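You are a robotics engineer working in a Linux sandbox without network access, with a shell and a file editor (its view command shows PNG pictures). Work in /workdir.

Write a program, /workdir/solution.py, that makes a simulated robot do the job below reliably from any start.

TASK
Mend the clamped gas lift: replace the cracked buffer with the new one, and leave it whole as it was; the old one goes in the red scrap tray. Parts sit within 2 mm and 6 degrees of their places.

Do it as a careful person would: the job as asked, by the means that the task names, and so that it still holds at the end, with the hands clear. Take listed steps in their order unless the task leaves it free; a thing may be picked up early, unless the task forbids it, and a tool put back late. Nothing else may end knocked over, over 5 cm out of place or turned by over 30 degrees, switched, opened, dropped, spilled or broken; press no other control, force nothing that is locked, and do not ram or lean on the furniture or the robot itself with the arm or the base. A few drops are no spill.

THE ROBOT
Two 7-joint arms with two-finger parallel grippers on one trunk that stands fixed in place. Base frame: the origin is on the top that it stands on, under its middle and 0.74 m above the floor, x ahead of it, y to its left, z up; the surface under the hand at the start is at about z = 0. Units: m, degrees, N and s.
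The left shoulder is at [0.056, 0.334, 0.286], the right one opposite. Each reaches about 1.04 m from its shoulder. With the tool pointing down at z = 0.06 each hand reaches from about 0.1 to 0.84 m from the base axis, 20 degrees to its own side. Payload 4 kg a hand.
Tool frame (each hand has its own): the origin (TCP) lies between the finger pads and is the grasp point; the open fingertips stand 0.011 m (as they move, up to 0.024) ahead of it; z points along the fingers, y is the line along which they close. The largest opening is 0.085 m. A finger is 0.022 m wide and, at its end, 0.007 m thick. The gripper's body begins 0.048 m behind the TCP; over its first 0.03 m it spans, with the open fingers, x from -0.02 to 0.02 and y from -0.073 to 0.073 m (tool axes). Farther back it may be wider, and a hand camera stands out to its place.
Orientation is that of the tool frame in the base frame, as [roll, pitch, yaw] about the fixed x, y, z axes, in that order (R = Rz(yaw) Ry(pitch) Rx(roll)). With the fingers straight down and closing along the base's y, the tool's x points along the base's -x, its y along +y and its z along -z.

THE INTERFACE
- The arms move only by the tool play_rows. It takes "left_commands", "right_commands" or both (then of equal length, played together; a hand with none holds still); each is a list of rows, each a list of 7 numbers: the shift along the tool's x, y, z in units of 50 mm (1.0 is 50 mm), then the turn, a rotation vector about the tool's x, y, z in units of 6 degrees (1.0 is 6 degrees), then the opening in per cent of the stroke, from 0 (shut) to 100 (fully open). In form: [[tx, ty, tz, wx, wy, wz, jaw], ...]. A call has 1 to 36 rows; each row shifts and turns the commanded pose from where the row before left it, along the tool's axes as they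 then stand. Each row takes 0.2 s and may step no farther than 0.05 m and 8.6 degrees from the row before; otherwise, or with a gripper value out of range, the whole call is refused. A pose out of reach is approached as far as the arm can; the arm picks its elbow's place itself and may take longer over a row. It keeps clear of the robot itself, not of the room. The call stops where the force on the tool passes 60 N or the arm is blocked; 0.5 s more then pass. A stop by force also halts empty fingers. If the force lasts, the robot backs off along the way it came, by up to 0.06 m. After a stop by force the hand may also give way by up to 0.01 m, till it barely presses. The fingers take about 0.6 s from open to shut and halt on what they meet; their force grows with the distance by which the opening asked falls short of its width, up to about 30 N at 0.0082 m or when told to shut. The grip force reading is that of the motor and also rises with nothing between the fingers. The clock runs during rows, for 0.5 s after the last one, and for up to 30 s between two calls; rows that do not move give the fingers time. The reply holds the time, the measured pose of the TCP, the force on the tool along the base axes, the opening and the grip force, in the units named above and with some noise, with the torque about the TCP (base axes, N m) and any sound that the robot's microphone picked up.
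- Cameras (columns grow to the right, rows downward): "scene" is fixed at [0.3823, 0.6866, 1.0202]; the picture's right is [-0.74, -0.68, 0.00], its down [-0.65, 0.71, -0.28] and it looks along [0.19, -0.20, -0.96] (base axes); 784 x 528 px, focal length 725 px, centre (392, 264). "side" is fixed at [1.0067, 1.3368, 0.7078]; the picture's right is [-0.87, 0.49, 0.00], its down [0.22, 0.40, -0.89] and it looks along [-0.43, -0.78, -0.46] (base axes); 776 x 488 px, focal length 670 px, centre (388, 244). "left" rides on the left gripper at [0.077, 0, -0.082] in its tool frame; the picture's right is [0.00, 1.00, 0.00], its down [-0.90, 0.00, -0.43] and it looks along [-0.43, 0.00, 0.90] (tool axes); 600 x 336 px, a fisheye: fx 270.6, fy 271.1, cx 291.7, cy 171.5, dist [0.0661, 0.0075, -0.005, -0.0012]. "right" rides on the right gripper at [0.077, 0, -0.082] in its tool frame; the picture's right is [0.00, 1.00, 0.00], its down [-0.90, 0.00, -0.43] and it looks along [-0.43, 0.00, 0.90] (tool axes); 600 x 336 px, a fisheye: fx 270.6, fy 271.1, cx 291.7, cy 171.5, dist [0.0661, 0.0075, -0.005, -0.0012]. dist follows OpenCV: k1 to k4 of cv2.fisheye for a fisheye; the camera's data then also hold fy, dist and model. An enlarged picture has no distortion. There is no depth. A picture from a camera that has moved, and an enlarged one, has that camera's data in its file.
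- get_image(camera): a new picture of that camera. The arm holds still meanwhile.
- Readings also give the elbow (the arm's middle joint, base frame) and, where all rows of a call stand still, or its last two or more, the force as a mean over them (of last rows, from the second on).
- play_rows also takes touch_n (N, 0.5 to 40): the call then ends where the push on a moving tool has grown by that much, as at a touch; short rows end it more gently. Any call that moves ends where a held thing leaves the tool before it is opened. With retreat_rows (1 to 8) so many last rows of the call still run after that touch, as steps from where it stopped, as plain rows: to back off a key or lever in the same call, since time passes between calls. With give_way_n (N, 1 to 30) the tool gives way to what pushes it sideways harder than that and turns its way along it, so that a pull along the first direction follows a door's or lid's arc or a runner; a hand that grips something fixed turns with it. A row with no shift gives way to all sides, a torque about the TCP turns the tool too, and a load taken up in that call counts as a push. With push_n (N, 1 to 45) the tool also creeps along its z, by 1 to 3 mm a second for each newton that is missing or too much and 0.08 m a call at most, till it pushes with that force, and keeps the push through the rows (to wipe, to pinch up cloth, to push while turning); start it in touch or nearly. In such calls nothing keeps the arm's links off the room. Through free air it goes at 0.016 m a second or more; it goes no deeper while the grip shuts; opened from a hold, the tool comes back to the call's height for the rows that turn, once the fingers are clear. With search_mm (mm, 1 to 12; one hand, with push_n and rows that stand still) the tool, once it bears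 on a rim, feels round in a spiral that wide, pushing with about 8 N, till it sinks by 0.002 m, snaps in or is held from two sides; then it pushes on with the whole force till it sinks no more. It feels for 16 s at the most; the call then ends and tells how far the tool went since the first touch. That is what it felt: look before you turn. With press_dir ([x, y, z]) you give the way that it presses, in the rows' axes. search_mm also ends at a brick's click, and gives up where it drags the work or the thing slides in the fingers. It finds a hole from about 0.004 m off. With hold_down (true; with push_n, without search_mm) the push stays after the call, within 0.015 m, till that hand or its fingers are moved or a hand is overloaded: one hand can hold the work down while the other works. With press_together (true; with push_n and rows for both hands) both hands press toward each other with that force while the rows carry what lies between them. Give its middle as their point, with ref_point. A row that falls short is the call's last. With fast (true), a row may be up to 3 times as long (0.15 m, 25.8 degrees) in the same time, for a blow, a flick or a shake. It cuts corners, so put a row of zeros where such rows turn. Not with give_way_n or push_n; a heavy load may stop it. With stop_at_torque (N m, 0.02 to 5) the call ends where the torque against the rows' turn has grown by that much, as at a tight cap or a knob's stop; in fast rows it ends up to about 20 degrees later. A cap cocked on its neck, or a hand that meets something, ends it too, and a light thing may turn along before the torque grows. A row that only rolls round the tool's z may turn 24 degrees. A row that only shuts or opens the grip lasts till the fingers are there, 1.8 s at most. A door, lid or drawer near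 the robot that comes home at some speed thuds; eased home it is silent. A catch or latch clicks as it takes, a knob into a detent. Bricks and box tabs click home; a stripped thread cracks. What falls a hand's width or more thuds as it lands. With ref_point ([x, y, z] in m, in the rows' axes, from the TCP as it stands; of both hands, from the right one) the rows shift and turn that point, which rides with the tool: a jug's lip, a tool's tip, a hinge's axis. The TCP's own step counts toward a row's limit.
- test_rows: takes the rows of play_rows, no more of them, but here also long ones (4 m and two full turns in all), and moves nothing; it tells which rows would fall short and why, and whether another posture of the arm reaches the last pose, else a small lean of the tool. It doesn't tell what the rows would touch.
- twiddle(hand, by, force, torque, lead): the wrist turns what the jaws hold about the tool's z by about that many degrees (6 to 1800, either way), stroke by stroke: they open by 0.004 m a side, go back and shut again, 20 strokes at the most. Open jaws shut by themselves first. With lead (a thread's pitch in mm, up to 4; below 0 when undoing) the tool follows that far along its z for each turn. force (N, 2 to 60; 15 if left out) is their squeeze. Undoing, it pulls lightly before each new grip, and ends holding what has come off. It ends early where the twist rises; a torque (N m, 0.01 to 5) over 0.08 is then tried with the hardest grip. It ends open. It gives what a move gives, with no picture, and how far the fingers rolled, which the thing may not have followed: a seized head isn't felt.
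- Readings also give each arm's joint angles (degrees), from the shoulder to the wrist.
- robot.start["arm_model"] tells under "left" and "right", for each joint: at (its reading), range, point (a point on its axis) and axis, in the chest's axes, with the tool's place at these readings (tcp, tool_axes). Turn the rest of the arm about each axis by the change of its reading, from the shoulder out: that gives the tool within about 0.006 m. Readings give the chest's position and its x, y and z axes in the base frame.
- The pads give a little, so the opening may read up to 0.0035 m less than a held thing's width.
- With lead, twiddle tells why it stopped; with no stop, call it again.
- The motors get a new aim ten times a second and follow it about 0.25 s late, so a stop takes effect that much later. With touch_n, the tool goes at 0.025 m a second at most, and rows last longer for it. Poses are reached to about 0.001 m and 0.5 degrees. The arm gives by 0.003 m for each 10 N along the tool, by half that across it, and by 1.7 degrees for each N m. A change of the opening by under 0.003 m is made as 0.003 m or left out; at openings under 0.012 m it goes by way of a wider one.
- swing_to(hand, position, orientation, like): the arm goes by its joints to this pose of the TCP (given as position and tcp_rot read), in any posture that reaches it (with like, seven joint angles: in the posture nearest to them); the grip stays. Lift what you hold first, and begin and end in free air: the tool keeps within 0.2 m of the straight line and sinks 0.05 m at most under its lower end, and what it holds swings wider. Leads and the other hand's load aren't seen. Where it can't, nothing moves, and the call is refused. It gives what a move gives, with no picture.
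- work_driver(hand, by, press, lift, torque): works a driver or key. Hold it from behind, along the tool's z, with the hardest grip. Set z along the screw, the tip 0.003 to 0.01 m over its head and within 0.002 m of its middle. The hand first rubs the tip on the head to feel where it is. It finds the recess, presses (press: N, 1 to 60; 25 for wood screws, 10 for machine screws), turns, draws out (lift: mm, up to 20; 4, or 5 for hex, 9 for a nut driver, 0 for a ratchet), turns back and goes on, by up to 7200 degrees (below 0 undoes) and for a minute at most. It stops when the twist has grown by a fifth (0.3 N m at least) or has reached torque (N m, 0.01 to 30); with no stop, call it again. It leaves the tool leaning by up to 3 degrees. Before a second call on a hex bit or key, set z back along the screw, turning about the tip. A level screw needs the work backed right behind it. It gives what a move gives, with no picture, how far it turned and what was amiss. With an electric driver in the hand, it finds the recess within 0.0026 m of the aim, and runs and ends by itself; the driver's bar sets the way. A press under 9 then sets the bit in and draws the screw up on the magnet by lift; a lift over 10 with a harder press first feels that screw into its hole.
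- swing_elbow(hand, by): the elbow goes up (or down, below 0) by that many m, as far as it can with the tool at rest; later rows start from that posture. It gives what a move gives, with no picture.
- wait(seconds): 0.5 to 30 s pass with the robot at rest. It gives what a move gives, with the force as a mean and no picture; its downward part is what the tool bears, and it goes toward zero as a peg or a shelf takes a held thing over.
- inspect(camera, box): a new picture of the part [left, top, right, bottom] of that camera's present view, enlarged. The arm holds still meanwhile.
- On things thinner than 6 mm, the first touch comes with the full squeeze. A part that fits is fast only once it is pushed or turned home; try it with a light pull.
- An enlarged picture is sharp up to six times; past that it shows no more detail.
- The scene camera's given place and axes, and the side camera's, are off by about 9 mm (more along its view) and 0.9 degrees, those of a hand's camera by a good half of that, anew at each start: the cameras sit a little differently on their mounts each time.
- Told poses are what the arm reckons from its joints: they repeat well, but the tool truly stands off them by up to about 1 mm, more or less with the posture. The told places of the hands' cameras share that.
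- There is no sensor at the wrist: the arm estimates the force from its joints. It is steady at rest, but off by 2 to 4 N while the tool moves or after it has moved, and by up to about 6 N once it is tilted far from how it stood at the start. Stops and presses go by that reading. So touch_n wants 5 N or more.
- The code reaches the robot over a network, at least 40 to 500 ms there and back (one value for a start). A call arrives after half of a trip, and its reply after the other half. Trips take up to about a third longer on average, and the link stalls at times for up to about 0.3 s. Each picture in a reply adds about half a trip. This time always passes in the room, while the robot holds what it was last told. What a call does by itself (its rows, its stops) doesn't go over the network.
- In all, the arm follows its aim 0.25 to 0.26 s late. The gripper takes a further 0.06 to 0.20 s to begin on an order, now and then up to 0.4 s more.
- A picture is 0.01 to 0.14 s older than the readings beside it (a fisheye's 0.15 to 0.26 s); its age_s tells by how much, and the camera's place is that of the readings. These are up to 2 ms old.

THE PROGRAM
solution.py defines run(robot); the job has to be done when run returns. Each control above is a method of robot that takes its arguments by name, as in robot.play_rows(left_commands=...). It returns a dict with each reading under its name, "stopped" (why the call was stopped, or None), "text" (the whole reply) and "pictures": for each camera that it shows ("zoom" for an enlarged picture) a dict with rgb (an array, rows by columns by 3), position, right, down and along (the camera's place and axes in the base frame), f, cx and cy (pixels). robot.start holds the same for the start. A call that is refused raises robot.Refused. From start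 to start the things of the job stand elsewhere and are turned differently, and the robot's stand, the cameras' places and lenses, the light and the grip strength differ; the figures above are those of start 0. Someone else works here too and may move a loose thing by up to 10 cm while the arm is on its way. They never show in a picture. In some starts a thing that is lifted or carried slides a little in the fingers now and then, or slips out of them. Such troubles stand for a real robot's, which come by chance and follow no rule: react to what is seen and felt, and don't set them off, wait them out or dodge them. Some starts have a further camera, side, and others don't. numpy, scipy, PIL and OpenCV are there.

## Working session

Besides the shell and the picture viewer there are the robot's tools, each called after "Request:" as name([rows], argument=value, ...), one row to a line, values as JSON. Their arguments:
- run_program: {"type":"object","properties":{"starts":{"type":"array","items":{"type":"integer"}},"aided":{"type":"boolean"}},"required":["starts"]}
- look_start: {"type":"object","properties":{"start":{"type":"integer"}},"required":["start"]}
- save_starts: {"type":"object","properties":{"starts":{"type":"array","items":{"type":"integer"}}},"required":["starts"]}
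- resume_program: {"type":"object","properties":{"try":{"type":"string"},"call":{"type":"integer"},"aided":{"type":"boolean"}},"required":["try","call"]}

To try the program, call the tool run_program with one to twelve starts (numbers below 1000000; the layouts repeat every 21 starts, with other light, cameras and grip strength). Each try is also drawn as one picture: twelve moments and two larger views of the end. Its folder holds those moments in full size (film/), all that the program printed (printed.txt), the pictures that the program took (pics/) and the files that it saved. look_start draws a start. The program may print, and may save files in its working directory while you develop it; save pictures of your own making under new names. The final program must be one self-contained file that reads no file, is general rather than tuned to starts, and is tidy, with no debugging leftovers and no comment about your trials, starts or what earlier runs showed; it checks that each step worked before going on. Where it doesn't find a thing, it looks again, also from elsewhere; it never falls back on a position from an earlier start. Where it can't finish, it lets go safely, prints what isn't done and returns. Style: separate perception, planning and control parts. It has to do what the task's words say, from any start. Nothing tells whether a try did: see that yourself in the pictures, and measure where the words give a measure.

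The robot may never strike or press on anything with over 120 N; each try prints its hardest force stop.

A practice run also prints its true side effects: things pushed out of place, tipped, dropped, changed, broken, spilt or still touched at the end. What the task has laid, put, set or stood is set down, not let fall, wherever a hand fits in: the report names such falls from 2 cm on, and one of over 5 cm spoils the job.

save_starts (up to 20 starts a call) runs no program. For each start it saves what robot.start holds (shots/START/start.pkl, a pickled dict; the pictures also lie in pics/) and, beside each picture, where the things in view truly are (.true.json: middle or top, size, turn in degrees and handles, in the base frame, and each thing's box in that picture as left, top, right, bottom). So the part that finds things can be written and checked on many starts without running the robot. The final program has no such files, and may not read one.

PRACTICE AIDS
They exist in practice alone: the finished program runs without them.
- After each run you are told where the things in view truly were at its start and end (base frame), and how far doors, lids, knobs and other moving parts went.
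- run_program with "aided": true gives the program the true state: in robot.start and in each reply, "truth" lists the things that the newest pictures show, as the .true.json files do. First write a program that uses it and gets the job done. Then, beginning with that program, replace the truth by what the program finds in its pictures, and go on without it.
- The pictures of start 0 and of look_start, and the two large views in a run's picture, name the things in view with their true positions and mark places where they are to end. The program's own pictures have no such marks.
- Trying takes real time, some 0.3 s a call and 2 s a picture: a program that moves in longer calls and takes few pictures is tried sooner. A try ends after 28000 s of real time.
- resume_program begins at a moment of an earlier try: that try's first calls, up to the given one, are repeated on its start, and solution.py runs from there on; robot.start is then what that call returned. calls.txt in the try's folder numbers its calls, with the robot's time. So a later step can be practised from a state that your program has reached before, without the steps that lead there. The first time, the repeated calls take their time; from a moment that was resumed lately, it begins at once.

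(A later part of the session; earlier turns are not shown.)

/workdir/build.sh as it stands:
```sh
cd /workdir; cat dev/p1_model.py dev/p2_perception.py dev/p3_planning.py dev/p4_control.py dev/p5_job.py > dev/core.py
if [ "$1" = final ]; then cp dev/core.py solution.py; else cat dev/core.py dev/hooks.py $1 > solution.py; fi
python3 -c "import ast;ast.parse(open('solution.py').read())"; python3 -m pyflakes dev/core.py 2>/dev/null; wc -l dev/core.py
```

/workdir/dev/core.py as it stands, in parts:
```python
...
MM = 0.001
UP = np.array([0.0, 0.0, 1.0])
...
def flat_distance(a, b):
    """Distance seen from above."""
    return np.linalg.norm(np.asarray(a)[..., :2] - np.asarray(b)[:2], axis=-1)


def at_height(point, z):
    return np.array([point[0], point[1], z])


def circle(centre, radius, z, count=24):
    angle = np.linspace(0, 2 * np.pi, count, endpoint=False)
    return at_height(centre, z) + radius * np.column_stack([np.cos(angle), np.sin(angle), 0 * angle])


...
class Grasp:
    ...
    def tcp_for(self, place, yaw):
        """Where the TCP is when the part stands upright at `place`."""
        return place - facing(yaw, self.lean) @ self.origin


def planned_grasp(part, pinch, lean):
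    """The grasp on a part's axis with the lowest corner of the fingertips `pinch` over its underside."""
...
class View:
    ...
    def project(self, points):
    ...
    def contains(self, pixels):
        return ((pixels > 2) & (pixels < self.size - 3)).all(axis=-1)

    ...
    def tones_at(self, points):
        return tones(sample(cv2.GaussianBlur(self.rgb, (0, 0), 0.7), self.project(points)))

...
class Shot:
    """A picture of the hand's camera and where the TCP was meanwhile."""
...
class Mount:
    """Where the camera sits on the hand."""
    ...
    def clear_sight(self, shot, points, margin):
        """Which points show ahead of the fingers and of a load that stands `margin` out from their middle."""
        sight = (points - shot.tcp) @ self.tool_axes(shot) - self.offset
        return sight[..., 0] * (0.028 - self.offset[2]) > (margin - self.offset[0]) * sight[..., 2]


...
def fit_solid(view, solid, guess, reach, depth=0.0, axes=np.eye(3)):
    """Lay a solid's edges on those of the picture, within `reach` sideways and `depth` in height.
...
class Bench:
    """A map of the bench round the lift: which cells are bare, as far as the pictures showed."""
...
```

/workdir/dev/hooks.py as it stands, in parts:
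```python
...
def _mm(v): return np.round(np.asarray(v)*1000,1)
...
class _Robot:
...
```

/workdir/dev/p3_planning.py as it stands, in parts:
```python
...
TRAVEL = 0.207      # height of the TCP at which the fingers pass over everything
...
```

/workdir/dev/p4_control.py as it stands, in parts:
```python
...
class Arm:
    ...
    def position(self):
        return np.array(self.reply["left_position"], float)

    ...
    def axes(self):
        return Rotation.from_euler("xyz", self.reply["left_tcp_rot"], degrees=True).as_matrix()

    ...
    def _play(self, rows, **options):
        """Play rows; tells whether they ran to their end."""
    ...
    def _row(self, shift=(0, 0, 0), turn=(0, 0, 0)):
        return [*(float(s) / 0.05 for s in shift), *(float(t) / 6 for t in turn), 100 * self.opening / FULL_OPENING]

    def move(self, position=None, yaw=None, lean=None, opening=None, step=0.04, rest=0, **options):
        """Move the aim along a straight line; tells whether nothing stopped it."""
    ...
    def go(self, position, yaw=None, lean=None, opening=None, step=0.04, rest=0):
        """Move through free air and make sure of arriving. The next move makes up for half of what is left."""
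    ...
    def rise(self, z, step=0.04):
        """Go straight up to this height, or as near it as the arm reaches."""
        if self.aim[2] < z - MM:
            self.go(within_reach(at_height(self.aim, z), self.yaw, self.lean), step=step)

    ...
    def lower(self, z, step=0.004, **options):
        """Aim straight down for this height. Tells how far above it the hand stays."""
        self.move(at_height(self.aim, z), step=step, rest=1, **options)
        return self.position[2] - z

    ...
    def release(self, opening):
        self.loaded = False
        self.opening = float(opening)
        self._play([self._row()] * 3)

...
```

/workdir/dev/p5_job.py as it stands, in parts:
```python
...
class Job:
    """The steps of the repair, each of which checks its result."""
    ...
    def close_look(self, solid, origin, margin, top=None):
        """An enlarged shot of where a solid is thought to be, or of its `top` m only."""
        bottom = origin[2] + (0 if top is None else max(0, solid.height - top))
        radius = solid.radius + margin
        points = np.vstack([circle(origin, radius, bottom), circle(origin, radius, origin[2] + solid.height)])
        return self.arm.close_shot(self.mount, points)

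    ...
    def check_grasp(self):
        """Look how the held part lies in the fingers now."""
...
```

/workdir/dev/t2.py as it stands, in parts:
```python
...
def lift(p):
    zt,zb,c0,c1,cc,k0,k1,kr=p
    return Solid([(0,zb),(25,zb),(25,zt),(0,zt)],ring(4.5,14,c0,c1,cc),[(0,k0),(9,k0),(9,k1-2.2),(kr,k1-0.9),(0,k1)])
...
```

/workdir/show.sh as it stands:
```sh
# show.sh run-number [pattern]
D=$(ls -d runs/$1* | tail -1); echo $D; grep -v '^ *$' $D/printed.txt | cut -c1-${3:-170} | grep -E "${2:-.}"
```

```bash
cd /workdir; cat > dev/x1.py <<'EOF'


def run(robot):
    robot=_Robot(robot)
    job=Job(robot); arm=job.arm
    job.lift=np.array([0.7078,0.5083,-0.0003]); job.mount=Mount(np.array(MOUNT[0])-Mount.OFFSET,np.array(MOUNT[1]))
    part=job.parts[1]; yaw=arm.yaw; place=np.array([0.574,0.5486,-0.0003]); home=place.copy()
    for press,sq,lean,dyaw in VARIANTS:
        g=planned_grasp(part,0,lean); y=yaw+dyaw
        arm.go(g.tcp_for(place,y)+0.03*UP,y,lean,0.038,rest=2)
        view=job.mount.view(job.close_look(part.solid,place,0.025)); place,sc=fit_solid(view,part.solid,place,0.02)
        if sc<0.4: print('lost it'); break
        tcp=g.tcp_for(place,y); arm.go(tcp+0.02*UP)
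        arm.lower(tcp[2]-press*MM,step=0.005); z0=arm.position[2]; f0=arm.push
        arm.opening=sq*MM; arm._play([arm._row()]*(1 if sq==0 else 4))
        s=f"{press} {sq} {lean} {dyaw} z {_mm(z0)} {_mm(arm.position[2])} F {f0} w {_mm(arm.width)} g {arm.reply['left_grasp_force']}"
        t0=arm.reply['clock']; arm.move(tcp+0.012*UP,step=0.006); ws=[]
        for k in range(12):
            arm.move(g.tcp_for(home,y)+[0.03*(k%2),0.0,0.012+0.02*(k%2)],rest=6); ws.append(float(_mm(arm.width)))
            if arm.width<0.02: place=at_height(arm.position+arm.axes@g.origin,home[2]); break
        else:
            arm.move(g.tcp_for(home,y)+0.012*UP); arm.lower(tcp[2]-1*MM); place=home.copy()
        print(s,'held %.0f s'%(arm.reply['clock']-t0),'LOST' if ws[-1]<20 else '',sorted(set(ws)))
        arm.release(0.038)
    print(' '*2500)
VARIANTS=[(5,0,0,0),(2,0,0,0),(5,25,0,0),(5,0,0,-15),(5,0,20,0),(5,0,0,0),(2,0,0,0),(5,25,0,0),(5,0,0,-22),(5,0,20,0),(5,0,0,0),(2,0,0,0)]
EOF
cat > mnt.py <<'EOF'
import pickle,sys
L=pickle.load(open('/workdir/runs/%s/log.pkl'%sys.argv[1],'rb'))
open('/workdir/dev/x1.py','a').write('\nMOUNT=%r\nLIFT=np.array(%r)\nTONE=np.array(%r)\n'%([L['mount'][0].tolist(),L['mount'][1].tolist()],L['lift'].tolist(),L['tone'].tolist()))
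EOF
python3 mnt.py 025_start6; sh build.sh dev/x1.py
```

```text
1338 dev/core.py
```

Request:
resume_program(try="025_start6", call=265)

```text
start 6: the program ran to its end; ended at 459 s after 15 calls; force stops 0; side effects: none; picture: runs/026_start6/film.png
truly, at the start (base frame, m): new buffer middle [0.645, 0.654, 0.008], turned 101.0 degrees; outer sleeve middle [0.708, 0.508, 0.094], turned -135.0 degrees; copper washer middle [0.708, 0.508, 0.153], turned -135.0 degrees; retaining cap middle [0.708, 0.508, 0.163], turned -135.0 degrees; scrap tray top [0.474, 0.346, 0.004], turned -135.0 degrees; red scrap tray middle [0.474, 0.346, 0.013], turned -135.0 degrees
truly, at the end (base frame, m): new buffer middle [0.707, 0.508, 0.123], turned 88.0 degrees; outer sleeve middle [0.707, 0.509, 0.094], turned -134.0 degrees; copper washer middle [0.6, 0.548, 0.001], turned -129.0 degrees; retaining cap middle [0.61, 0.405, 0.007], turned -135.0 degrees; cracked buffer middle [0.476, 0.344, 0.012], turned -163.0 degrees; scrap tray top [0.475, 0.346, 0.004], turned -135.0 degrees; red scrap tray middle [0.475, 0.346, 0.013], turned -135.0 degrees; leaflet middle [0.727, 0.286, 0.133], turned -132.0 degrees
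```

```bash
cd /workdir; sh show.sh 026
```

```text
runs/026_start6
[11]    ! play_rows stopped in row 2 (left hand): the held thing left the tool; the commanded pose is now the measured one p [574.1 548.7  36. ] F [2.5, 0.0, 1.4] w 0.0 q
5 0 0 0 z 22.4 23.6 F 8.0 w 27.7 g 30.7 held 11 s LOST [0.0, 27.7]
lost it
```

```bash
cd /workdir; python3 - <<'EOF'
s=open('dev/x1.py').read()
s=s.replace("view=job.mount.view(job.close_look(part.solid,place,0.025)); place,sc=fit_solid(view,part.solid,place,0.02)","r=robot.get_image(camera='left'); place=at_height([t['centre'] for t in r['truth'] if t['name']=='copper washer'][0],home[2]); sc=1")
open('dev/x1.py','w').write(s)
EOF
sh build.sh dev/x1.py
```

```text
1338 dev/core.py
```

Request:
resume_program(try="025_start6", call=265, aided=true)

```text
start 6: the program ran to its end; ended at 798 s after 206 calls; force stops 0; side effects: none; picture: runs/027_start6/film.png
truly, at the start (base frame, m): new buffer middle [0.645, 0.654, 0.008], turned 101.0 degrees; outer sleeve middle [0.708, 0.508, 0.094], turned -135.0 degrees; copper washer middle [0.708, 0.508, 0.153], turned -135.0 degrees; retaining cap middle [0.708, 0.508, 0.163], turned -135.0 degrees; scrap tray top [0.474, 0.346, 0.004], turned -135.0 degrees; red scrap tray middle [0.474, 0.346, 0.013], turned -135.0 degrees
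truly, at the end (base frame, m): outer sleeve middle [0.707, 0.509, 0.094], turned -134.0 degrees; copper washer middle [0.574, 0.549, 0.001], turned -67.0 degrees; retaining cap middle [0.61, 0.405, 0.007], turned -135.0 degrees; cracked buffer middle [0.476, 0.344, 0.012], turned -163.0 degrees; scrap tray top [0.475, 0.346, 0.004], turned -135.0 degrees; red scrap tray middle [0.475, 0.346, 0.013], turned -135.0 degrees; leaflet middle [0.727, 0.286, 0.133], turned -132.0 degrees
```

```bash
cd /workdir; sh show.sh 027 | grep -v '!'
```

```text
runs/027_start6
5 0 0 0 z 22.3 23.7 F 9.5 w 27.4 g 30.5 held 9 s LOST [0.0, 27.4]
2 0 0 0 z 22.3 23.7 F 3.4 w 27.7 g 30.6 held 9 s LOST [0.0, 27.7]
5 25 0 0 z 22.3 23.4 F 9.2 w 28.1 g 17.4 held 30 s  [28.1]
5 0 0 -15 z 22.3 23.5 F 6.4 w 25.8 g 31.2 held 30 s  [25.8]
5 0 20 0 z 24.6 28.1 F 7.5 w 0.0 g 21.1 held 3 s LOST [0.0]
5 0 0 0 z 22.4 23.3 F 8.7 w 25.5 g 30.4 held 30 s  [25.5]
2 0 0 0 z 22.3 23.6 F 4.0 w 25.8 g 30.4 held 30 s  [25.8]
5 25 0 0 z 22.4 23.3 F 9.4 w 25.5 g 29.9 held 30 s  [25.5]
5 0 0 -22 z 22.3 23.5 F 7.6 w 28.1 g 30.6 held 22 s LOST [0.0, 28.1]
5 0 20 0 z 24.9 25.8 F 6.9 w 25.8 g 30.6 held 30 s  [25.8]
5 0 0 0 z 22.4 23.6 F 9.2 w 25.8 g 30.7 held 9 s LOST [0.0, 25.8]
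2 0 0 0 z 22.2 23.6 F 2.8 w 25.5 g 30.9 held 30 s  [25.5]
```

```bash
cd /workdir; python3 - <<'EOF'
s=open('dev/x1.py').read()
s=s[:s.index('VARIANTS=[')]
s=s.replace("job.lift=np.array([0.7078,0.5083,-0.0003])","job.lift=LIFT").replace("np.array([0.574,0.5486,-0.0003])","np.array([0.5629,0.3616,0.0001])").replace("[0.03*(k%2),0.0,","[-0.02*(k%2),0.0,")
s+="VARIANTS=[(4,0,0,0),(4,23,0,0),(4,0,0,0),(4,23,0,0),(4,0,0,0),(4,23,0,0),(4,0,0,0),(4,23,0,0),(4,0,0,0),(4,23,0,0),(4,0,0,0),(4,23,0,0)]\n"
open('dev/x1.py','w').write(s)
EOF
python3 mnt.py 022_start2; cp dev/x1.py dev/xa.py; sh build.sh dev/x1.py
```

```text
1338 dev/core.py
```

Request:
resume_program(try="022_start2", call=262, aided=true)

```text
start 2: the program ran to its end; ended at 770 s after 196 calls; force stops 0; side effects: none; picture: runs/028_start2/film.png
truly, at the start (base frame, m): new buffer middle [0.615, 0.541, 0.008], turned 100.0 degrees; outer sleeve middle [0.708, 0.508, 0.094], turned -135.0 degrees; copper washer middle [0.708, 0.508, 0.153], turned -135.0 degrees; retaining cap middle [0.708, 0.508, 0.163], turned -135.0 degrees; scrap tray top [0.505, 0.464, 0.004], turned 50.0 degrees; red scrap tray middle [0.505, 0.464, 0.013], turned 50.0 degrees
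truly, at the end (base frame, m): outer sleeve middle [0.707, 0.508, 0.094], turned -133.0 degrees; copper washer middle [0.563, 0.362, 0.001], turned 168.0 degrees; retaining cap middle [0.605, 0.41, 0.007], turned -131.0 degrees; cracked buffer middle [0.506, 0.463, 0.012], turned -149.0 degrees; scrap tray top [0.505, 0.464, 0.004], turned 50.0 degrees; red scrap tray middle [0.505, 0.464, 0.013], turned 50.0 degrees; leaflet middle [0.688, 0.262, 0.133], turned -132.0 degrees
```

```bash
cd /workdir; sh show.sh 028 | grep -v '!'; cat > dev/x1.py <<'EOF'


def run(robot):
    robot=_Robot(robot)
    job=Job(robot); arm=job.arm; arm.opening=0.0
    job.lift=LIFT; job.mount=Mount(np.array(MOUNT[0])-Mount.OFFSET,np.array(MOUNT[1]))
    part=job.held=job.parts[1]; job.grasp=planned_grasp(part,part.pinch,0); arm.loaded=True
    arm.rise(TRAVEL,step=0.006); p=np.array([0.6,0.5,TRAVEL]); arm.go(p); arm.go(at_height(p,0.06))
    for n in range(10):
        job.check_grasp()
        for k in range(8): arm.move(p+[0.03*(k%2),0,-0.15+0.02*(k%2)],rest=6)
    print(arm.reply['clock']-robot.start['clock'])
    print(' '*2500)
EOF
python3 mnt.py 025_start6; sh build.sh dev/x1.py
```

```text
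runs/028_start2
4 0 0 0 z 22.5 23.7 F 4.9 w 28.1 g 43.0 held 29 s  [28.1]
4 23 0 0 z 22.7 23.9 F 6.5 w 27.7 g 26.8 held 28 s  [22.7, 27.7]
4 0 0 0 z 22.8 24.0 F 5.7 w 27.7 g 37.6 held 19 s LOST [0.0, 27.7]
4 23 0 0 z 22.6 23.7 F 6.7 w 25.9 g 21.7 held 29 s  [25.9]
4 0 0 0 z 22.8 23.7 F 3.7 w 25.6 g 42.9 held 3 s LOST [0.0]
4 23 0 0 z 22.6 23.6 F 4.0 w 25.6 g 16.6 held 29 s  [25.6]
4 0 0 0 z 22.8 24.1 F 3.7 w 25.9 g 42.8 held 3 s LOST [0.0]
4 23 0 0 z 22.7 24.0 F 5.4 w 25.9 g 17.5 held 29 s  [25.9]
4 0 0 0 z 22.7 23.5 F 6.0 w 25.6 g 43.1 held 3 s LOST [0.0]
4 23 0 0 z 22.5 23.7 F 4.7 w 25.9 g 17.8 held 29 s  [25.9]
4 0 0 0 z 22.6 23.9 F 5.9 w 25.6 g 42.8 held 3 s LOST [0.0]
4 23 0 0 z 22.5 23.7 F 6.5 w 25.9 g 17.2 held 29 s  [25.6]
1338 dev/core.py
```

Request:
resume_program(try="025_start6", call=44)

```text
start 6: the program ran to its end; ended at 273 s after 94 calls; force stops 0; side effects: gl washer is still touched; picture: runs/029_start6/film.png
truly, at the start (base frame, m): new buffer middle [0.645, 0.654, 0.008], turned 101.0 degrees; outer sleeve middle [0.708, 0.508, 0.094], turned -135.0 degrees; copper washer middle [0.708, 0.508, 0.153], turned -135.0 degrees; retaining cap middle [0.708, 0.508, 0.163], turned -135.0 degrees; scrap tray top [0.474, 0.346, 0.004], turned -135.0 degrees; red scrap tray middle [0.474, 0.346, 0.013], turned -135.0 degrees
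truly, at the end (base frame, m): new buffer middle [0.645, 0.654, 0.008], turned 101.0 degrees; outer sleeve middle [0.708, 0.508, 0.094], turned -133.0 degrees; copper washer middle [0.629, 0.5, 0.056], turned -132.0 degrees; retaining cap middle [0.61, 0.405, 0.007], turned -135.0 degrees; scrap tray top [0.474, 0.346, 0.004], turned -135.0 degrees; leaflet middle [0.727, 0.286, 0.133], turned -132.0 degrees; red scrap tray middle [0.474, 0.346, 0.013], turned -135.0 degrees
```

```bash
cd /workdir; sh show.sh 029
```

```text
runs/029_start6
[4]   grasp [ 0.   0.  22.4] -> [ 0.2 -0.  23.3] lean 0.0->-0.3 score 0.69 w 27.7
[13]   grasp [ 0.2 -0.  23.3] -> [ 0.2 -0.  23.3] lean -0.3->-0.3 score 0.64 w 27.7
[22]   grasp [ 0.2 -0.  23.3] -> [ 0.2 -0.  23.3] lean -0.3->-0.3 score 0.64 w 27.7
[31]   grasp [ 0.2 -0.  23.3] -> [ 0.2 -0.  23.3] lean -0.3->-0.3 score 0.64 w 27.7
[40]   grasp [ 0.2 -0.  23.3] -> [ 0.2 -0.  23.3] lean -0.3->-0.3 score 0.64 w 27.7
[49]   grasp [ 0.2 -0.  23.3] -> [ 0.2 -0.  23.3] lean -0.3->-0.3 score 0.64 w 27.7
[58]   grasp [ 0.2 -0.  23.3] -> [ 0.2 -0.  23.3] lean -0.3->-0.3 score 0.63 w 27.7
[67]   grasp [ 0.2 -0.  23.3] -> [ 0.2 -0.  23.3] lean -0.3->-0.3 score 0.64 w 27.7
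[76]   grasp [ 0.2 -0.  23.3] -> [ 0.2 -0.  23.3] lean -0.3->-0.3 score 0.63 w 27.7
[85]   grasp [ 0.2 -0.  23.3] -> [ 0.2 -0.  23.3] lean -0.3->-0.3 score 0.64 w 27.7
183.6
```

```bash
cd /workdir; cat > maps.py <<'EOF'
import pickle,sys,cv2,numpy as np
ims=[]
for r in sys.argv[1:]:
    L=pickle.load(open(f'/workdir/runs/{r}/log.pkl','rb')); b=L['bare']; lift=L['lift']
    im=np.zeros(b.shape+(3,),np.uint8); im[b]=(200,160,120)
    def px(p): return (int((p[1]-lift[1])/0.002+250),int((p[0]-lift[0])/0.002+250))
    for rad in (0.37,0.58,0.68): cv2.circle(im,px((0.056,0.334)),int(rad/0.002),(0,120,0),1)
    cv2.circle(im,px(lift),12,(0,0,255),1)
    im=np.ascontiguousarray(im[::-1,::-1]); cv2.putText(im,r,(3,14),0,0.5,(255,255,255)); ims.append(im)
while len(ims)%3: ims.append(ims[0]*0)
cv2.imwrite('/workdir/tmp/a.png',np.vstack([np.hstack(ims[i:i+3]) for i in range(0,len(ims),3)]))
EOF
python3 maps.py 025_start1 025_start3 025_start4 025_start5 025_start6 025_start7
```

```text
(no output)
```

View /workdir/tmp/a.png

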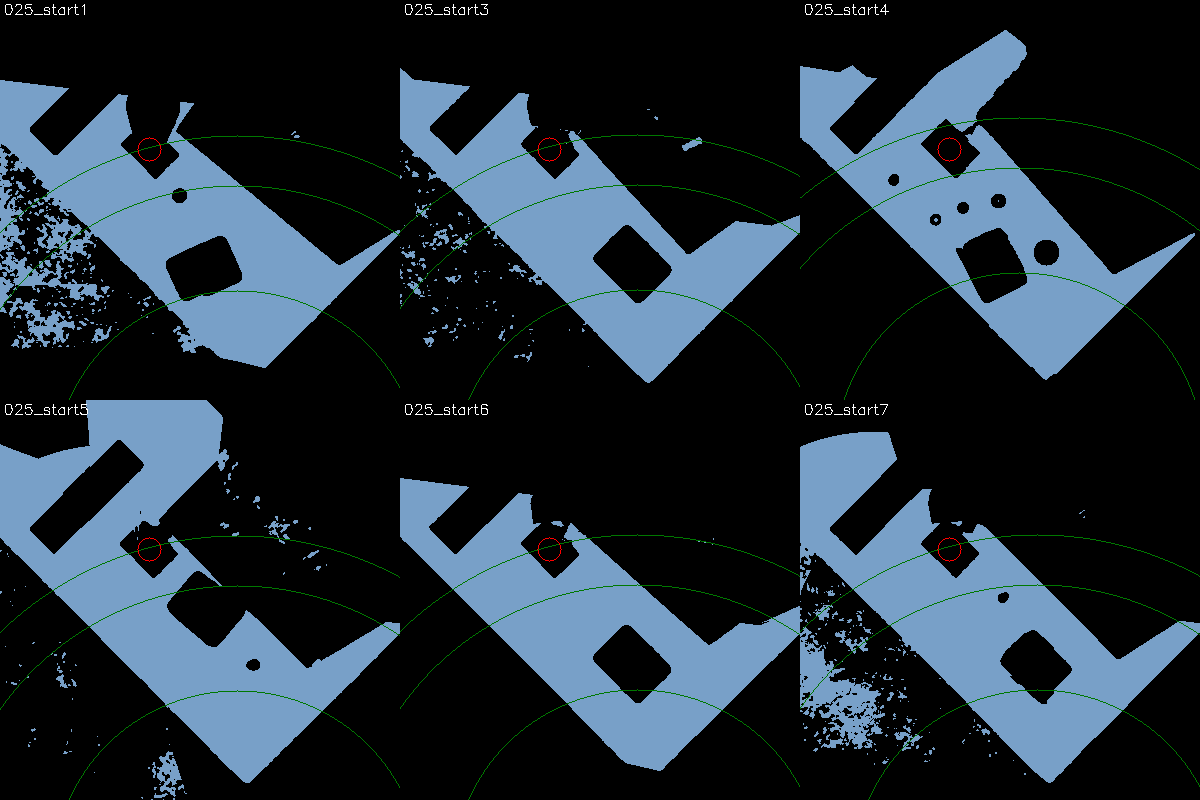

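```bash
cd /workdir; cat > dev/tl.py <<'EOF'
import pickle,sys,glob; sys.path.insert(0,'/workdir/dev')
from core import *
np.set_printoptions(suppress=True,linewidth=200,precision=3)
def load(r):
    L=pickle.load(open(f'/workdir/runs/{r}/log.pkl','rb'))
    L['m']=Mount(L['mount'][0]-Mount.OFFSET,L['mount'][1])
    for s in L['shots']:
        s['shot']=lambda s=s: Shot({**s['pic'],'rgb':cv2.imdecode(s['png'],1)},s['tcp'])
    return L
EOF
cat > tmp/f1.py <<'EOF'
import sys; sys.path.insert(0,'/workdir/dev')
from tl import *
ims=[]
for r in ['022_start0','025_start1','022_start2','025_start3','025_start4','025_start5','025_start6','025_start7']:
    L=load(r); b=Bench(L['lift']); d=(b.cells-L['lift'])[...,:2]@np.array([-.707,.707]); t=(b.cells-L['lift'])[...,:2]@np.array([-.707,-.707])
    ws=[s for s in L['shots'] if 'survey' in s['why']][:3]
    out=[]
    for s in ws:
        sh=s['shot'](); v=L['m'].view(sh); seen=v.contains(v.project(b.cells))&L['m'].clear_sight(sh,b.cells,0.014)&(flat_distance(b.cells,v.position)<1.3*v.position[2])
        c=v.tones_at(b.cells)-L['tone']
        fl=c[seen&(d>0.22)&(t>0)]; be=c[seen&L['bare']&(d<0.1)&(d>0)&(t>0.05)]
        f=lambda x:'%.2f/%.2f'%(np.median(x[:,1]-x[:,0]),np.std(x[:,1]-x[:,0]))+' L%.2f'%np.median(x[:,2]) if len(x) else '-'
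        out.append('B '+f(be)+' F '+f(fl))
    print(r,L['tone'],' | '.join(out))
    ims.append(ws[0]['shot']().picture['rgb'][...,::-1])
cv2.imwrite('/workdir/tmp/a.png',cv2.resize(np.vstack([np.hstack(ims[i:i+2]) for i in range(0,8,2)]),None,fx=0.8,fy=0.8))
EOF
python3 tmp/f1.py
```

```text
022_start0 [-0.181  0.117  4.956] B 0.00/0.19 L0.02 F -0.19/0.01 L-0.15 | B 0.00/0.18 L-0.01 F -0.19/0.01 L-0.15 | B 0.00/0.09 L-0.06 F -
025_start1 [-0.13   0.126  5.136] B 0.00/0.10 L0.01 F -0.19/0.01 L-0.13 | B 0.00/0.04 L-0.04 F -0.18/0.01 L-0.13 | B -0.00/0.02 L0.02 F -
022_start2 [-0.095  0.094  5.142] B 0.00/0.05 L0.01 F -0.20/0.01 L-0.16 | B 0.00/0.07 L-0.06 F -0.19/0.01 L-0.21 | B -0.00/0.12 L-0.15 F -
025_start3 [-0.107  0.086  5.13 ] B 0.00/0.21 L-0.01 F -0.19/0.01 L-0.12 | B 0.00/0.25 L-0.07 F -0.19/0.01 L-0.15 | B 0.01/0.08 L-0.10 F -
025_start4 [-0.081  0.057  5.13 ] B 0.00/0.09 L-0.01 F -0.21/0.01 L-0.15 | B 0.00/0.04 L-0.13 F -0.21/0.01 L-0.24 | B -0.00/0.01 L-0.11 F -
025_start5 [-0.073  0.044  5.081] B 0.00/0.02 L-0.01 F -0.20/0.01 L-0.15 | B 0.00/0.03 L-0.06 F -0.20/0.01 L-0.17 | B 0.00/0.15 L-0.07 F -
025_start6 [-0.171  0.107  5.011] B 0.01/0.03 L-0.01 F -0.20/0.01 L-0.13 | B 0.01/0.18 L-0.15 F -0.20/0.01 L-0.24 | B 0.01/0.01 L-0.07 F -
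025_start7 [-0.13   0.113  4.905] B 0.00/0.18 L-0.01 F -0.19/0.01 L-0.13 | B 0.00/0.16 L0.03 F -0.19/0.01 L-0.07 | B 0.00/0.01 L-0.03 F -
```

View /workdir/tmp/a.png

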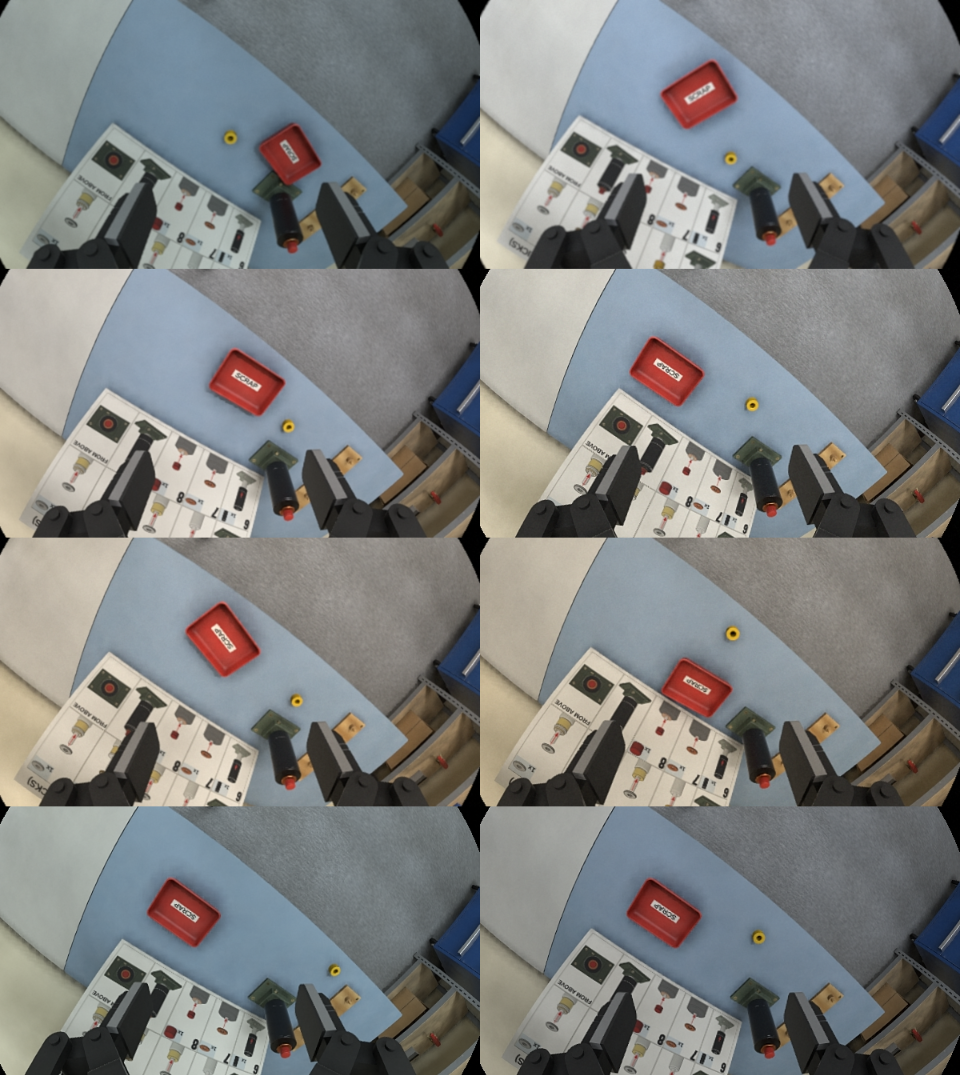

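```bash
cd /workdir; ls; cat build.sh; wc -l dev/*.py; cat dev/p1_model.py dev/p3_planning.py
```

```text
build.sh
dev
exp.py
geo.py
kin.py
last.sh
lib0.py
lib1.py
maps.py
mnt.py
mont.py
pics
runs
shots
show.sh
solution.py
start0
tmp
cd /workdir; cat dev/p1_model.py dev/p2_perception.py dev/p3_planning.py dev/p4_control.py dev/p5_job.py > dev/core.py
if [ "$1" = final ]; then cp dev/core.py solution.py; else cat dev/core.py dev/hooks.py $1 > solution.py; fi
python3 -c "import ast;ast.parse(open('solution.py').read())"; python3 -m pyflakes dev/core.py 2>/dev/null; wc -l dev/core.py
  1338 dev/core.py
    75 dev/hooks.py
   236 dev/p1_model.py
   311 dev/p2_perception.py
   114 dev/p3_planning.py
   187 dev/p4_control.py
   490 dev/p5_job.py
    23 dev/t1.py
    30 dev/t2.py
    31 dev/t3.py
    34 dev/t4.py
    36 dev/t5.py
     9 dev/tl.py
   117 dev/vis.py
    17 dev/x1.py
    30 dev/xa.py
  3078 total
"""Mend the clamped gas lift with the left arm.

The lift is taken apart from the top and each part is stood on a free place of
the bench. The cracked buffer goes into the scrap tray, the new one onto the
rod, the other parts follow in reverse order, and the cap is pressed home.
All places are found in pictures. Lengths are in m and angles in degrees.
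"""
from dataclasses import dataclass

import cv2
import numpy as np
from scipy.optimize import least_squares
from scipy.spatial.transform import Rotation

MM = 0.001
UP = np.array([0.0, 0.0, 1.0])


class Failure(Exception):
    """A step can't be finished."""


class Setback(Failure):
    """A step went wrong in a way that a new attempt may mend."""


# =============================================================================
# Model: the shapes of the hand and of the parts
# =============================================================================

SHOULDER = np.array([0.056, 0.334, 0.286])
UPPER_ARM, FOREARM, WRIST_TO_TCP = 0.421, 0.314, 0.31
FULL_OPENING = 0.085
SHUT_FINGERTIP = 0.0232


def facing(yaw, lean=0.0):
    """Tool axes with the fingers down, their tips leaning towards `yaw`, the camera behind."""
    turn = Rotation.from_euler("yz", [-lean, yaw], degrees=True)
    return turn.as_matrix() @ np.diag([-1.0, 1.0, -1.0])


def fingertip(opening):
    """How far the fingertips stand ahead of the TCP at this opening."""
    return np.sqrt(0.0575 ** 2 - (opening / 2 - 0.0055) ** 2) - 0.033


def hand_boxes(opening):
    """The hand as boxes in the tool frame: x from, x to, |y| from, |y| to, foremost z."""
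    half = opening / 2
    return np.array([
        [-0.011, 0.011, half, half + 0.010, fingertip(opening)],  # fingertips
        [-0.012, 0.012, 0.0, half + 0.017, 0.002],                # pads
        [-0.020, 0.020, 0.0, half + 0.036, -0.016],               # knuckles
        [-0.020, 0.020, 0.0, 0.073, -0.045],                      # body
        [-0.080, 0.040, 0.0, 0.045, -0.050],                      # palm and cable box
        [0.040, 0.105, 0.0, 0.035, -0.060],                       # camera
    ])


def flat_distance(a, b):
    """Distance seen from above."""
    return np.linalg.norm(np.asarray(a)[..., :2] - np.asarray(b)[:2], axis=-1)


def at_height(point, z):
    return np.array([point[0], point[1], z])


def circle(centre, radius, z, count=24):
    angle = np.linspace(0, 2 * np.pi, count, endpoint=False)
    return at_height(centre, z) + radius * np.column_stack([np.cos(angle), np.sin(angle), 0 * angle])


class Solid:
    """A body of revolution about z, from anticlockwise (radius, height) outlines in mm."""

    GRAIN = 0.1 * MM

    def __init__(self, *outlines):
        self.outlines = [np.array(outline, float) * MM for outline in outlines]
        self.radius, self.height = np.vstack(self.outlines).max(axis=0)
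        section = np.zeros((int(self.height / self.GRAIN) + 5, int(self.radius / self.GRAIN) + 5), np.uint8)
        for outline in self.outlines:
            cv2.fillPoly(section, [np.round(outline / self.GRAIN + [0, 2]).astype(np.int32)], 1)
        self.section = cv2.erode(section, np.ones((3, 3), np.uint8)).astype(bool)

    def edges(self, eye, spacing):
        """Points on the creases and contours that show from `eye`, and their tangents."""
        pieces = []
        for outline in self.outlines:
            sides = np.roll(outline, -1, axis=0) - outline
            normals = sides[:, ::-1] * [1, -1] / np.linalg.norm(sides, axis=1)[:, None]
            for i, (radius, z) in enumerate(outline):
                if radius == 0:
                    continue
                points = circle((0, 0), radius, z, max(16, int(2 * np.pi * radius / spacing)))
                outward = points * [1, 1, 0] / radius
                sight = np.column_stack([outward @ eye - radius, np.full(len(points), eye[2] - z)])
                before, after = sight @ normals[i - 1] > 0, sight @ normals[i] > 0
                crease = normals[i - 1] @ normals[i] < 0.8
                shows = before | after if crease else before != after
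                pieces.append((points[shows], np.cross(UP, outward[shows])))
                if sides[i, 0] == 0 and sides[i, 1] > 4 * MM and np.hypot(*eye[:2]) > 1.2 * radius:
                    pieces += self._flanks(radius, z, z + sides[i, 1], eye, spacing)
        points, tangents = (np.vstack(column) for column in zip(*pieces))
        shows = ~self._hides(points, eye)
        return points[shows], tangents[shows]

    @staticmethod
    def _flanks(radius, bottom, top, eye, spacing):
        heights = np.arange(bottom, top, spacing)[:, None]
        spread = np.arccos(radius / np.hypot(*eye[:2]))
        angles = np.arctan2(eye[1], eye[0]) + np.array([-spread, spread])
        return [([radius * np.cos(a), radius * np.sin(a), 0] + heights * UP, np.tile(UP, (len(heights), 1)))
                for a in angles]

    def _hides(self, points, eye):
        sight = (eye - points) / np.linalg.norm(eye - points, axis=1)[:, None]
        path = points[:, None] + sight[:, None] * np.geomspace(0.3 * MM, 0.12, 60)[:, None]
        rows = np.clip(path[..., 2] / self.GRAIN + 2.5, 0, self.section.shape[0] - 1)
        columns = np.minimum(np.hypot(path[..., 0], path[..., 1]) / self.GRAIN + 0.5, self.section.shape[1] - 1)
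        return self.section[rows.astype(int), columns.astype(int)].any(axis=1)


def ring(inner, outer, bottom, top, bevel, inner_bevel):
    """Outline of a ring with bevelled edges."""
    return [(inner + inner_bevel, bottom), (outer - bevel, bottom), (outer, bottom + bevel),
            (outer, top - bevel), (outer - bevel, top), (inner + inner_bevel, top),
            (inner, top - inner_bevel), (inner, bottom + inner_bevel)]


CAP = Solid([(0, 0), (8.5, 0), (9, 0.5), (9, 10.4), (8.75, 10.8), (9, 10.8), (9, 12.5), (8.6, 13.3), (7.7, 13.9),
             (5.5, 14.8), (0, 14.8)])
WASHER = Solid(ring(4.4, 14, 0, 2.5, 0.4, 0.4))
SLEEVE = Solid([(15, 0), (24.3, 0), (25, 0.7), (25, 108.8), (9, 108.8), (9, 114.2), (8.3, 114.9),
                (5.1, 114.9), (4.4, 114.2), (4.4, 105), (15, 105)])
RACE = Solid(ring(4.35, 12.55, 0, 3.1, 0.5, 0.4))
CAGE = Solid(ring(4.4, 11.05, 1.0, 4.2, 0.5, 0.3))
BUFFER = Solid(ring(5.5, 12.05, 0, 15.3, 0.6, 0.9))

# Heights above the bench on the clamped lift.
ROD_TOP = 0.163
CAP_TOP = 0.1701
CAP_TRAVEL = 0.0015  # a cap that isn't pressed home stands this much higher

TRAY_SIZE = (0.12, 0.09)
TRAY_RIM = 0.025
TRAY_FLOOR = 0.004
TRAY_TONE = (1.05, -0.15, -0.8)


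@dataclass(eq=False)
class Part:
    """A part of the lift: what it is like, how it is held and where it is."""

    name: str
    solid: Solid
    tone: tuple                   # its colour against the bench's, see `tones`
    seat: float                   # height of its underside on the lift
    pinch: float                  # height of the fingertips over its underside
    ledges: tuple = (ROD_TOP,)    # heights at which its underside can catch on the way down
    lean: float = 0.0             # lean of the hand that takes it
    soft: bool = False            # it squashes in the grip
    on_rod: bool = True
    place: np.ndarray = None      # where it last stood when off the rod

    @property
    def width(self):
        return 2 * self.solid.radius

    @property
    def thin(self):
        return self.solid.height < 0.006

    @property
    def opening(self):
        """Opening with which the fingers come down round it."""
        return self.width + (0.020 if self.solid is SLEEVE else 0.010)


def lift_parts():
    """The parts of the lift from the top down, and then the new buffer."""
    return [
        Part("cap", CAP, (1.1, -0.26, -0.95), 0.1553, 0.004),
        Part("copper washer", WASHER, (0.7, -0.75, -0.5), 0.1517, -0.0015),
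        Part("sleeve", SLEEVE, (0.17, -0.2, -1.25), 0.0367, 0.083, (ROD_TOP, 0.142, 0.115, 0.058), lean=15.0),
        Part("upper race", RACE, (0.2, -0.28, 0.0), 0.1389, -0.0015),
        Part("ball cage", CAGE, (0.38, -1.0, -0.3), 0.1338, 0.0006),
        Part("lower race", RACE, (0.2, -0.28, 0.0), 0.1307, -0.0015),
        Part("cracked buffer", BUFFER, (0.38, -0.33, -0.75), 0.115, 0.004),
        Part("new buffer", BUFFER, (0.32, -1.4, 0.0), 0.115, 0.004, (ROD_TOP, 0.1307),
             soft=True, on_rod=False),
    ]


def outer_shape(parts):
    """The given parts as one solid, each on its seat."""
    return Solid(*[(outline + [0, part.seat]) / MM for part in parts for outline in part.solid.outlines])


@dataclass
class Tray:
    """Where the scrap tray stands."""

    middle: np.ndarray
    turn: float

    def outside(self, points):
        """How far points lie outside its rim, seen from above; negative within it."""
        cosine, sine = np.cos(np.radians(self.turn)), np.sin(np.radians(self.turn))
        local = (points[..., :2] - self.middle[:2]) @ np.array([[cosine, -sine], [sine, cosine]])
        return (np.abs(local) - np.array(TRAY_SIZE) / 2).max(axis=-1)


@dataclass
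class Grasp:
    """How a part lies in the fingers."""

    origin: np.ndarray  # the middle of its underside, in the tool frame
    lean: float         # lean of the hand at which it stands upright

    def tcp_for(self, place, yaw):
        """Where the TCP is when the part stands upright at `place`."""
        return place - facing(yaw, self.lean) @ self.origin


def planned_grasp(part, pinch, lean):
    """The grasp on a part's axis with the lowest corner of the fingertips `pinch` over its underside."""
    axes = facing(0, lean)
    slope = np.tan(np.radians(lean))
    corner = np.array([0.011, 0.0, fingertip(part.width)])
    ahead = min(max(0.011 - 0.02 * slope, 0.003), 0.25 * part.solid.height / max(slope, 1e-3))
    return Grasp(corner + axes.T @ [ahead, 0.0, -pinch], lean)


# =============================================================================
# Planning: reach, room for the hand, places to stand parts on
# =============================================================================

TRAVEL = 0.207      # height of the TCP at which the fingers pass over everything
AMPLE_ROOM = 0.012
LEANING_TURN = 1650  # lean times turn off the arm's plane, beyond which the wrist swings too wide


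def bearing(place):
    return np.degrees(np.arctan2(place[1] - SHOULDER[1], place[0] - SHOULDER[0]))


def easy_yaw(place):
    """The yaw that keeps the camera on the robot's side and the wrist off its stop."""
    return bearing(place) - 22


def outward(place):
    return at_height(place - SHOULDER, 0.0) / flat_distance(place, SHOULDER)


def wrist_of(tcp, yaw, lean):
    return tcp - facing(yaw, lean)[:, 2] * WRIST_TO_TCP


def within_reach(tcp, yaw, lean):
    """The pose drawn back towards the shoulder as far as the arm's length asks."""
    tcp = np.array(tcp, float)
    while np.linalg.norm(wrist_of(tcp, yaw, lean) - SHOULDER) > UPPER_ARM + FOREARM - 0.012:
        tcp -= 0.002 * outward(tcp)
    return tcp


def comfortable(tcp, yaw, lean):
    """Whether the arm holds this pose with its elbow up, neither stretched nor folded, and its wrist bent."""
    span = wrist_of(tcp, yaw, lean) - SHOULDER
    length = np.linalg.norm(span)
    if not 0.30 < length < UPPER_ARM + FOREARM - 0.012:
        return False
    dip = np.arccos((length ** 2 + FOREARM ** 2 - UPPER_ARM ** 2) / (2 * length * FOREARM))
    pitch = np.arcsin(span[2] / length) - dip
    ahead = outward(span + SHOULDER)
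    forearm, fingers = np.cos(pitch) * ahead + np.sin(pitch) * UP, facing(yaw, lean)[:, 2]
    return forearm @ fingers < np.cos(np.radians(14)) and fingers @ ahead < forearm @ ahead


def room_for_hand(obstacles, tcp, yaw, lean, opening):
    """The hand's least distance from the obstacles' tops; negative where it would run into one."""
    if len(obstacles) == 0:
        return np.inf
    x, y, z = ((obstacles - tcp) @ facing(yaw, lean)).T[..., None]
    x_from, x_to, y_from, y_to, front = hand_boxes(opening).T
    gaps = np.stack([np.maximum(x_from - x, x - x_to), np.maximum(y_from - abs(y), abs(y) - y_to), z - front])
    return (np.linalg.norm(np.maximum(gaps, 0), axis=0) + np.minimum(gaps.max(axis=0), 0)).min()


def plan_hand(obstacles, place, grasps, opening):
    """The grasp and yaw with which the hand fits best at a place. Returns them and the room left."""
    near = obstacles[flat_distance(obstacles, place) < 0.14]
    options = []
    for rank, grasp in enumerate(grasps):
        for turn in sorted(range(-45, 310, 15), key=abs):
            yaw = easy_yaw(place) - turn
            tcp = grasp.tcp_for(place, yaw)
            if abs((yaw - bearing(place)) * grasp.lean) < LEANING_TURN and comfortable(tcp, yaw, grasp.lean):
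                room = min(room_for_hand(near, tcp, yaw, grasp.lean, opening), AMPLE_ROOM)
                options.append((room - 0.004 * rank - 4e-6 * abs(turn), grasp, yaw, room))
                if room == AMPLE_ROOM:
                    break
    if not options:
        return None, None, -np.inf
    return max(options, key=lambda option: option[0])[1:]


def plan_parking(bench, obstacles, part, grasp, keep_from, other_hand):
    """A bare place to stand the part on, and the yaw for that.

    Places are the better, the more room they have, and the farther they are from the
    bench's edges and from the points in `keep_from`.
    """
    cells = bench.cells[::3, ::3]
    room = bench.distance_from(~bench.bare)[::3, ::3] - part.solid.radius
    inland = bench.distance_from(bench.beyond())[::3, ::3]
    apart = np.min([flat_distance(cells, point) for point in keep_from], axis=0)
    radius = flat_distance(cells, SHOULDER)
    merit = (np.minimum(room, 0.034) + 0.3 * np.minimum(inland, 0.07) + 0.25 * np.minimum(apart, 0.14)
             - 0.1 * np.maximum(radius - 0.58, 0) + (-0.01 if part.solid is SLEEVE else 0.01) * radius)
    usable = (room > 0.008) & (radius > 0.37) & (radius < 0.68) & (flat_distance(cells, other_hand) > 0.23)
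    plans = []
    for _ in range(25):
        if not usable.any():
            break
        place = cells[np.unravel_index(np.where(usable, merit, -1).argmax(), merit.shape)].copy()
        _, yaw, left = plan_hand(obstacles, place, [grasp], part.opening)
        plans.append((left, place, yaw))
        if left >= 0.7 * AMPLE_ROOM:
            break
        usable &= flat_distance(cells, place) > 0.02
    left, place, yaw = max(plans, key=lambda plan: plan[0], default=(-1, None, None))
    if left < 0:
        raise Failure(f"there is no free place for the {part.name}")
    return place, yaw


def lookouts(lift, around=None):
    """Poses (TCP, yaw) from which the bench shows, those over `around` first."""
    ahead = outward(lift)
    poses = [] if around is None else [(at_height(around + shift * ahead, 0.26), 0) for shift in (0.04, -0.06)]
    poses += [(at_height(lift - back * ahead, z), turn)
              for turn in (0, 180, 90) for back, z in ((0.0, 0.24), (0.14, 0.32), (0.27, 0.32))]
    return [(within_reach(tcp, 0, 0), easy_yaw(tcp) - turn) for tcp, turn in poses]
```

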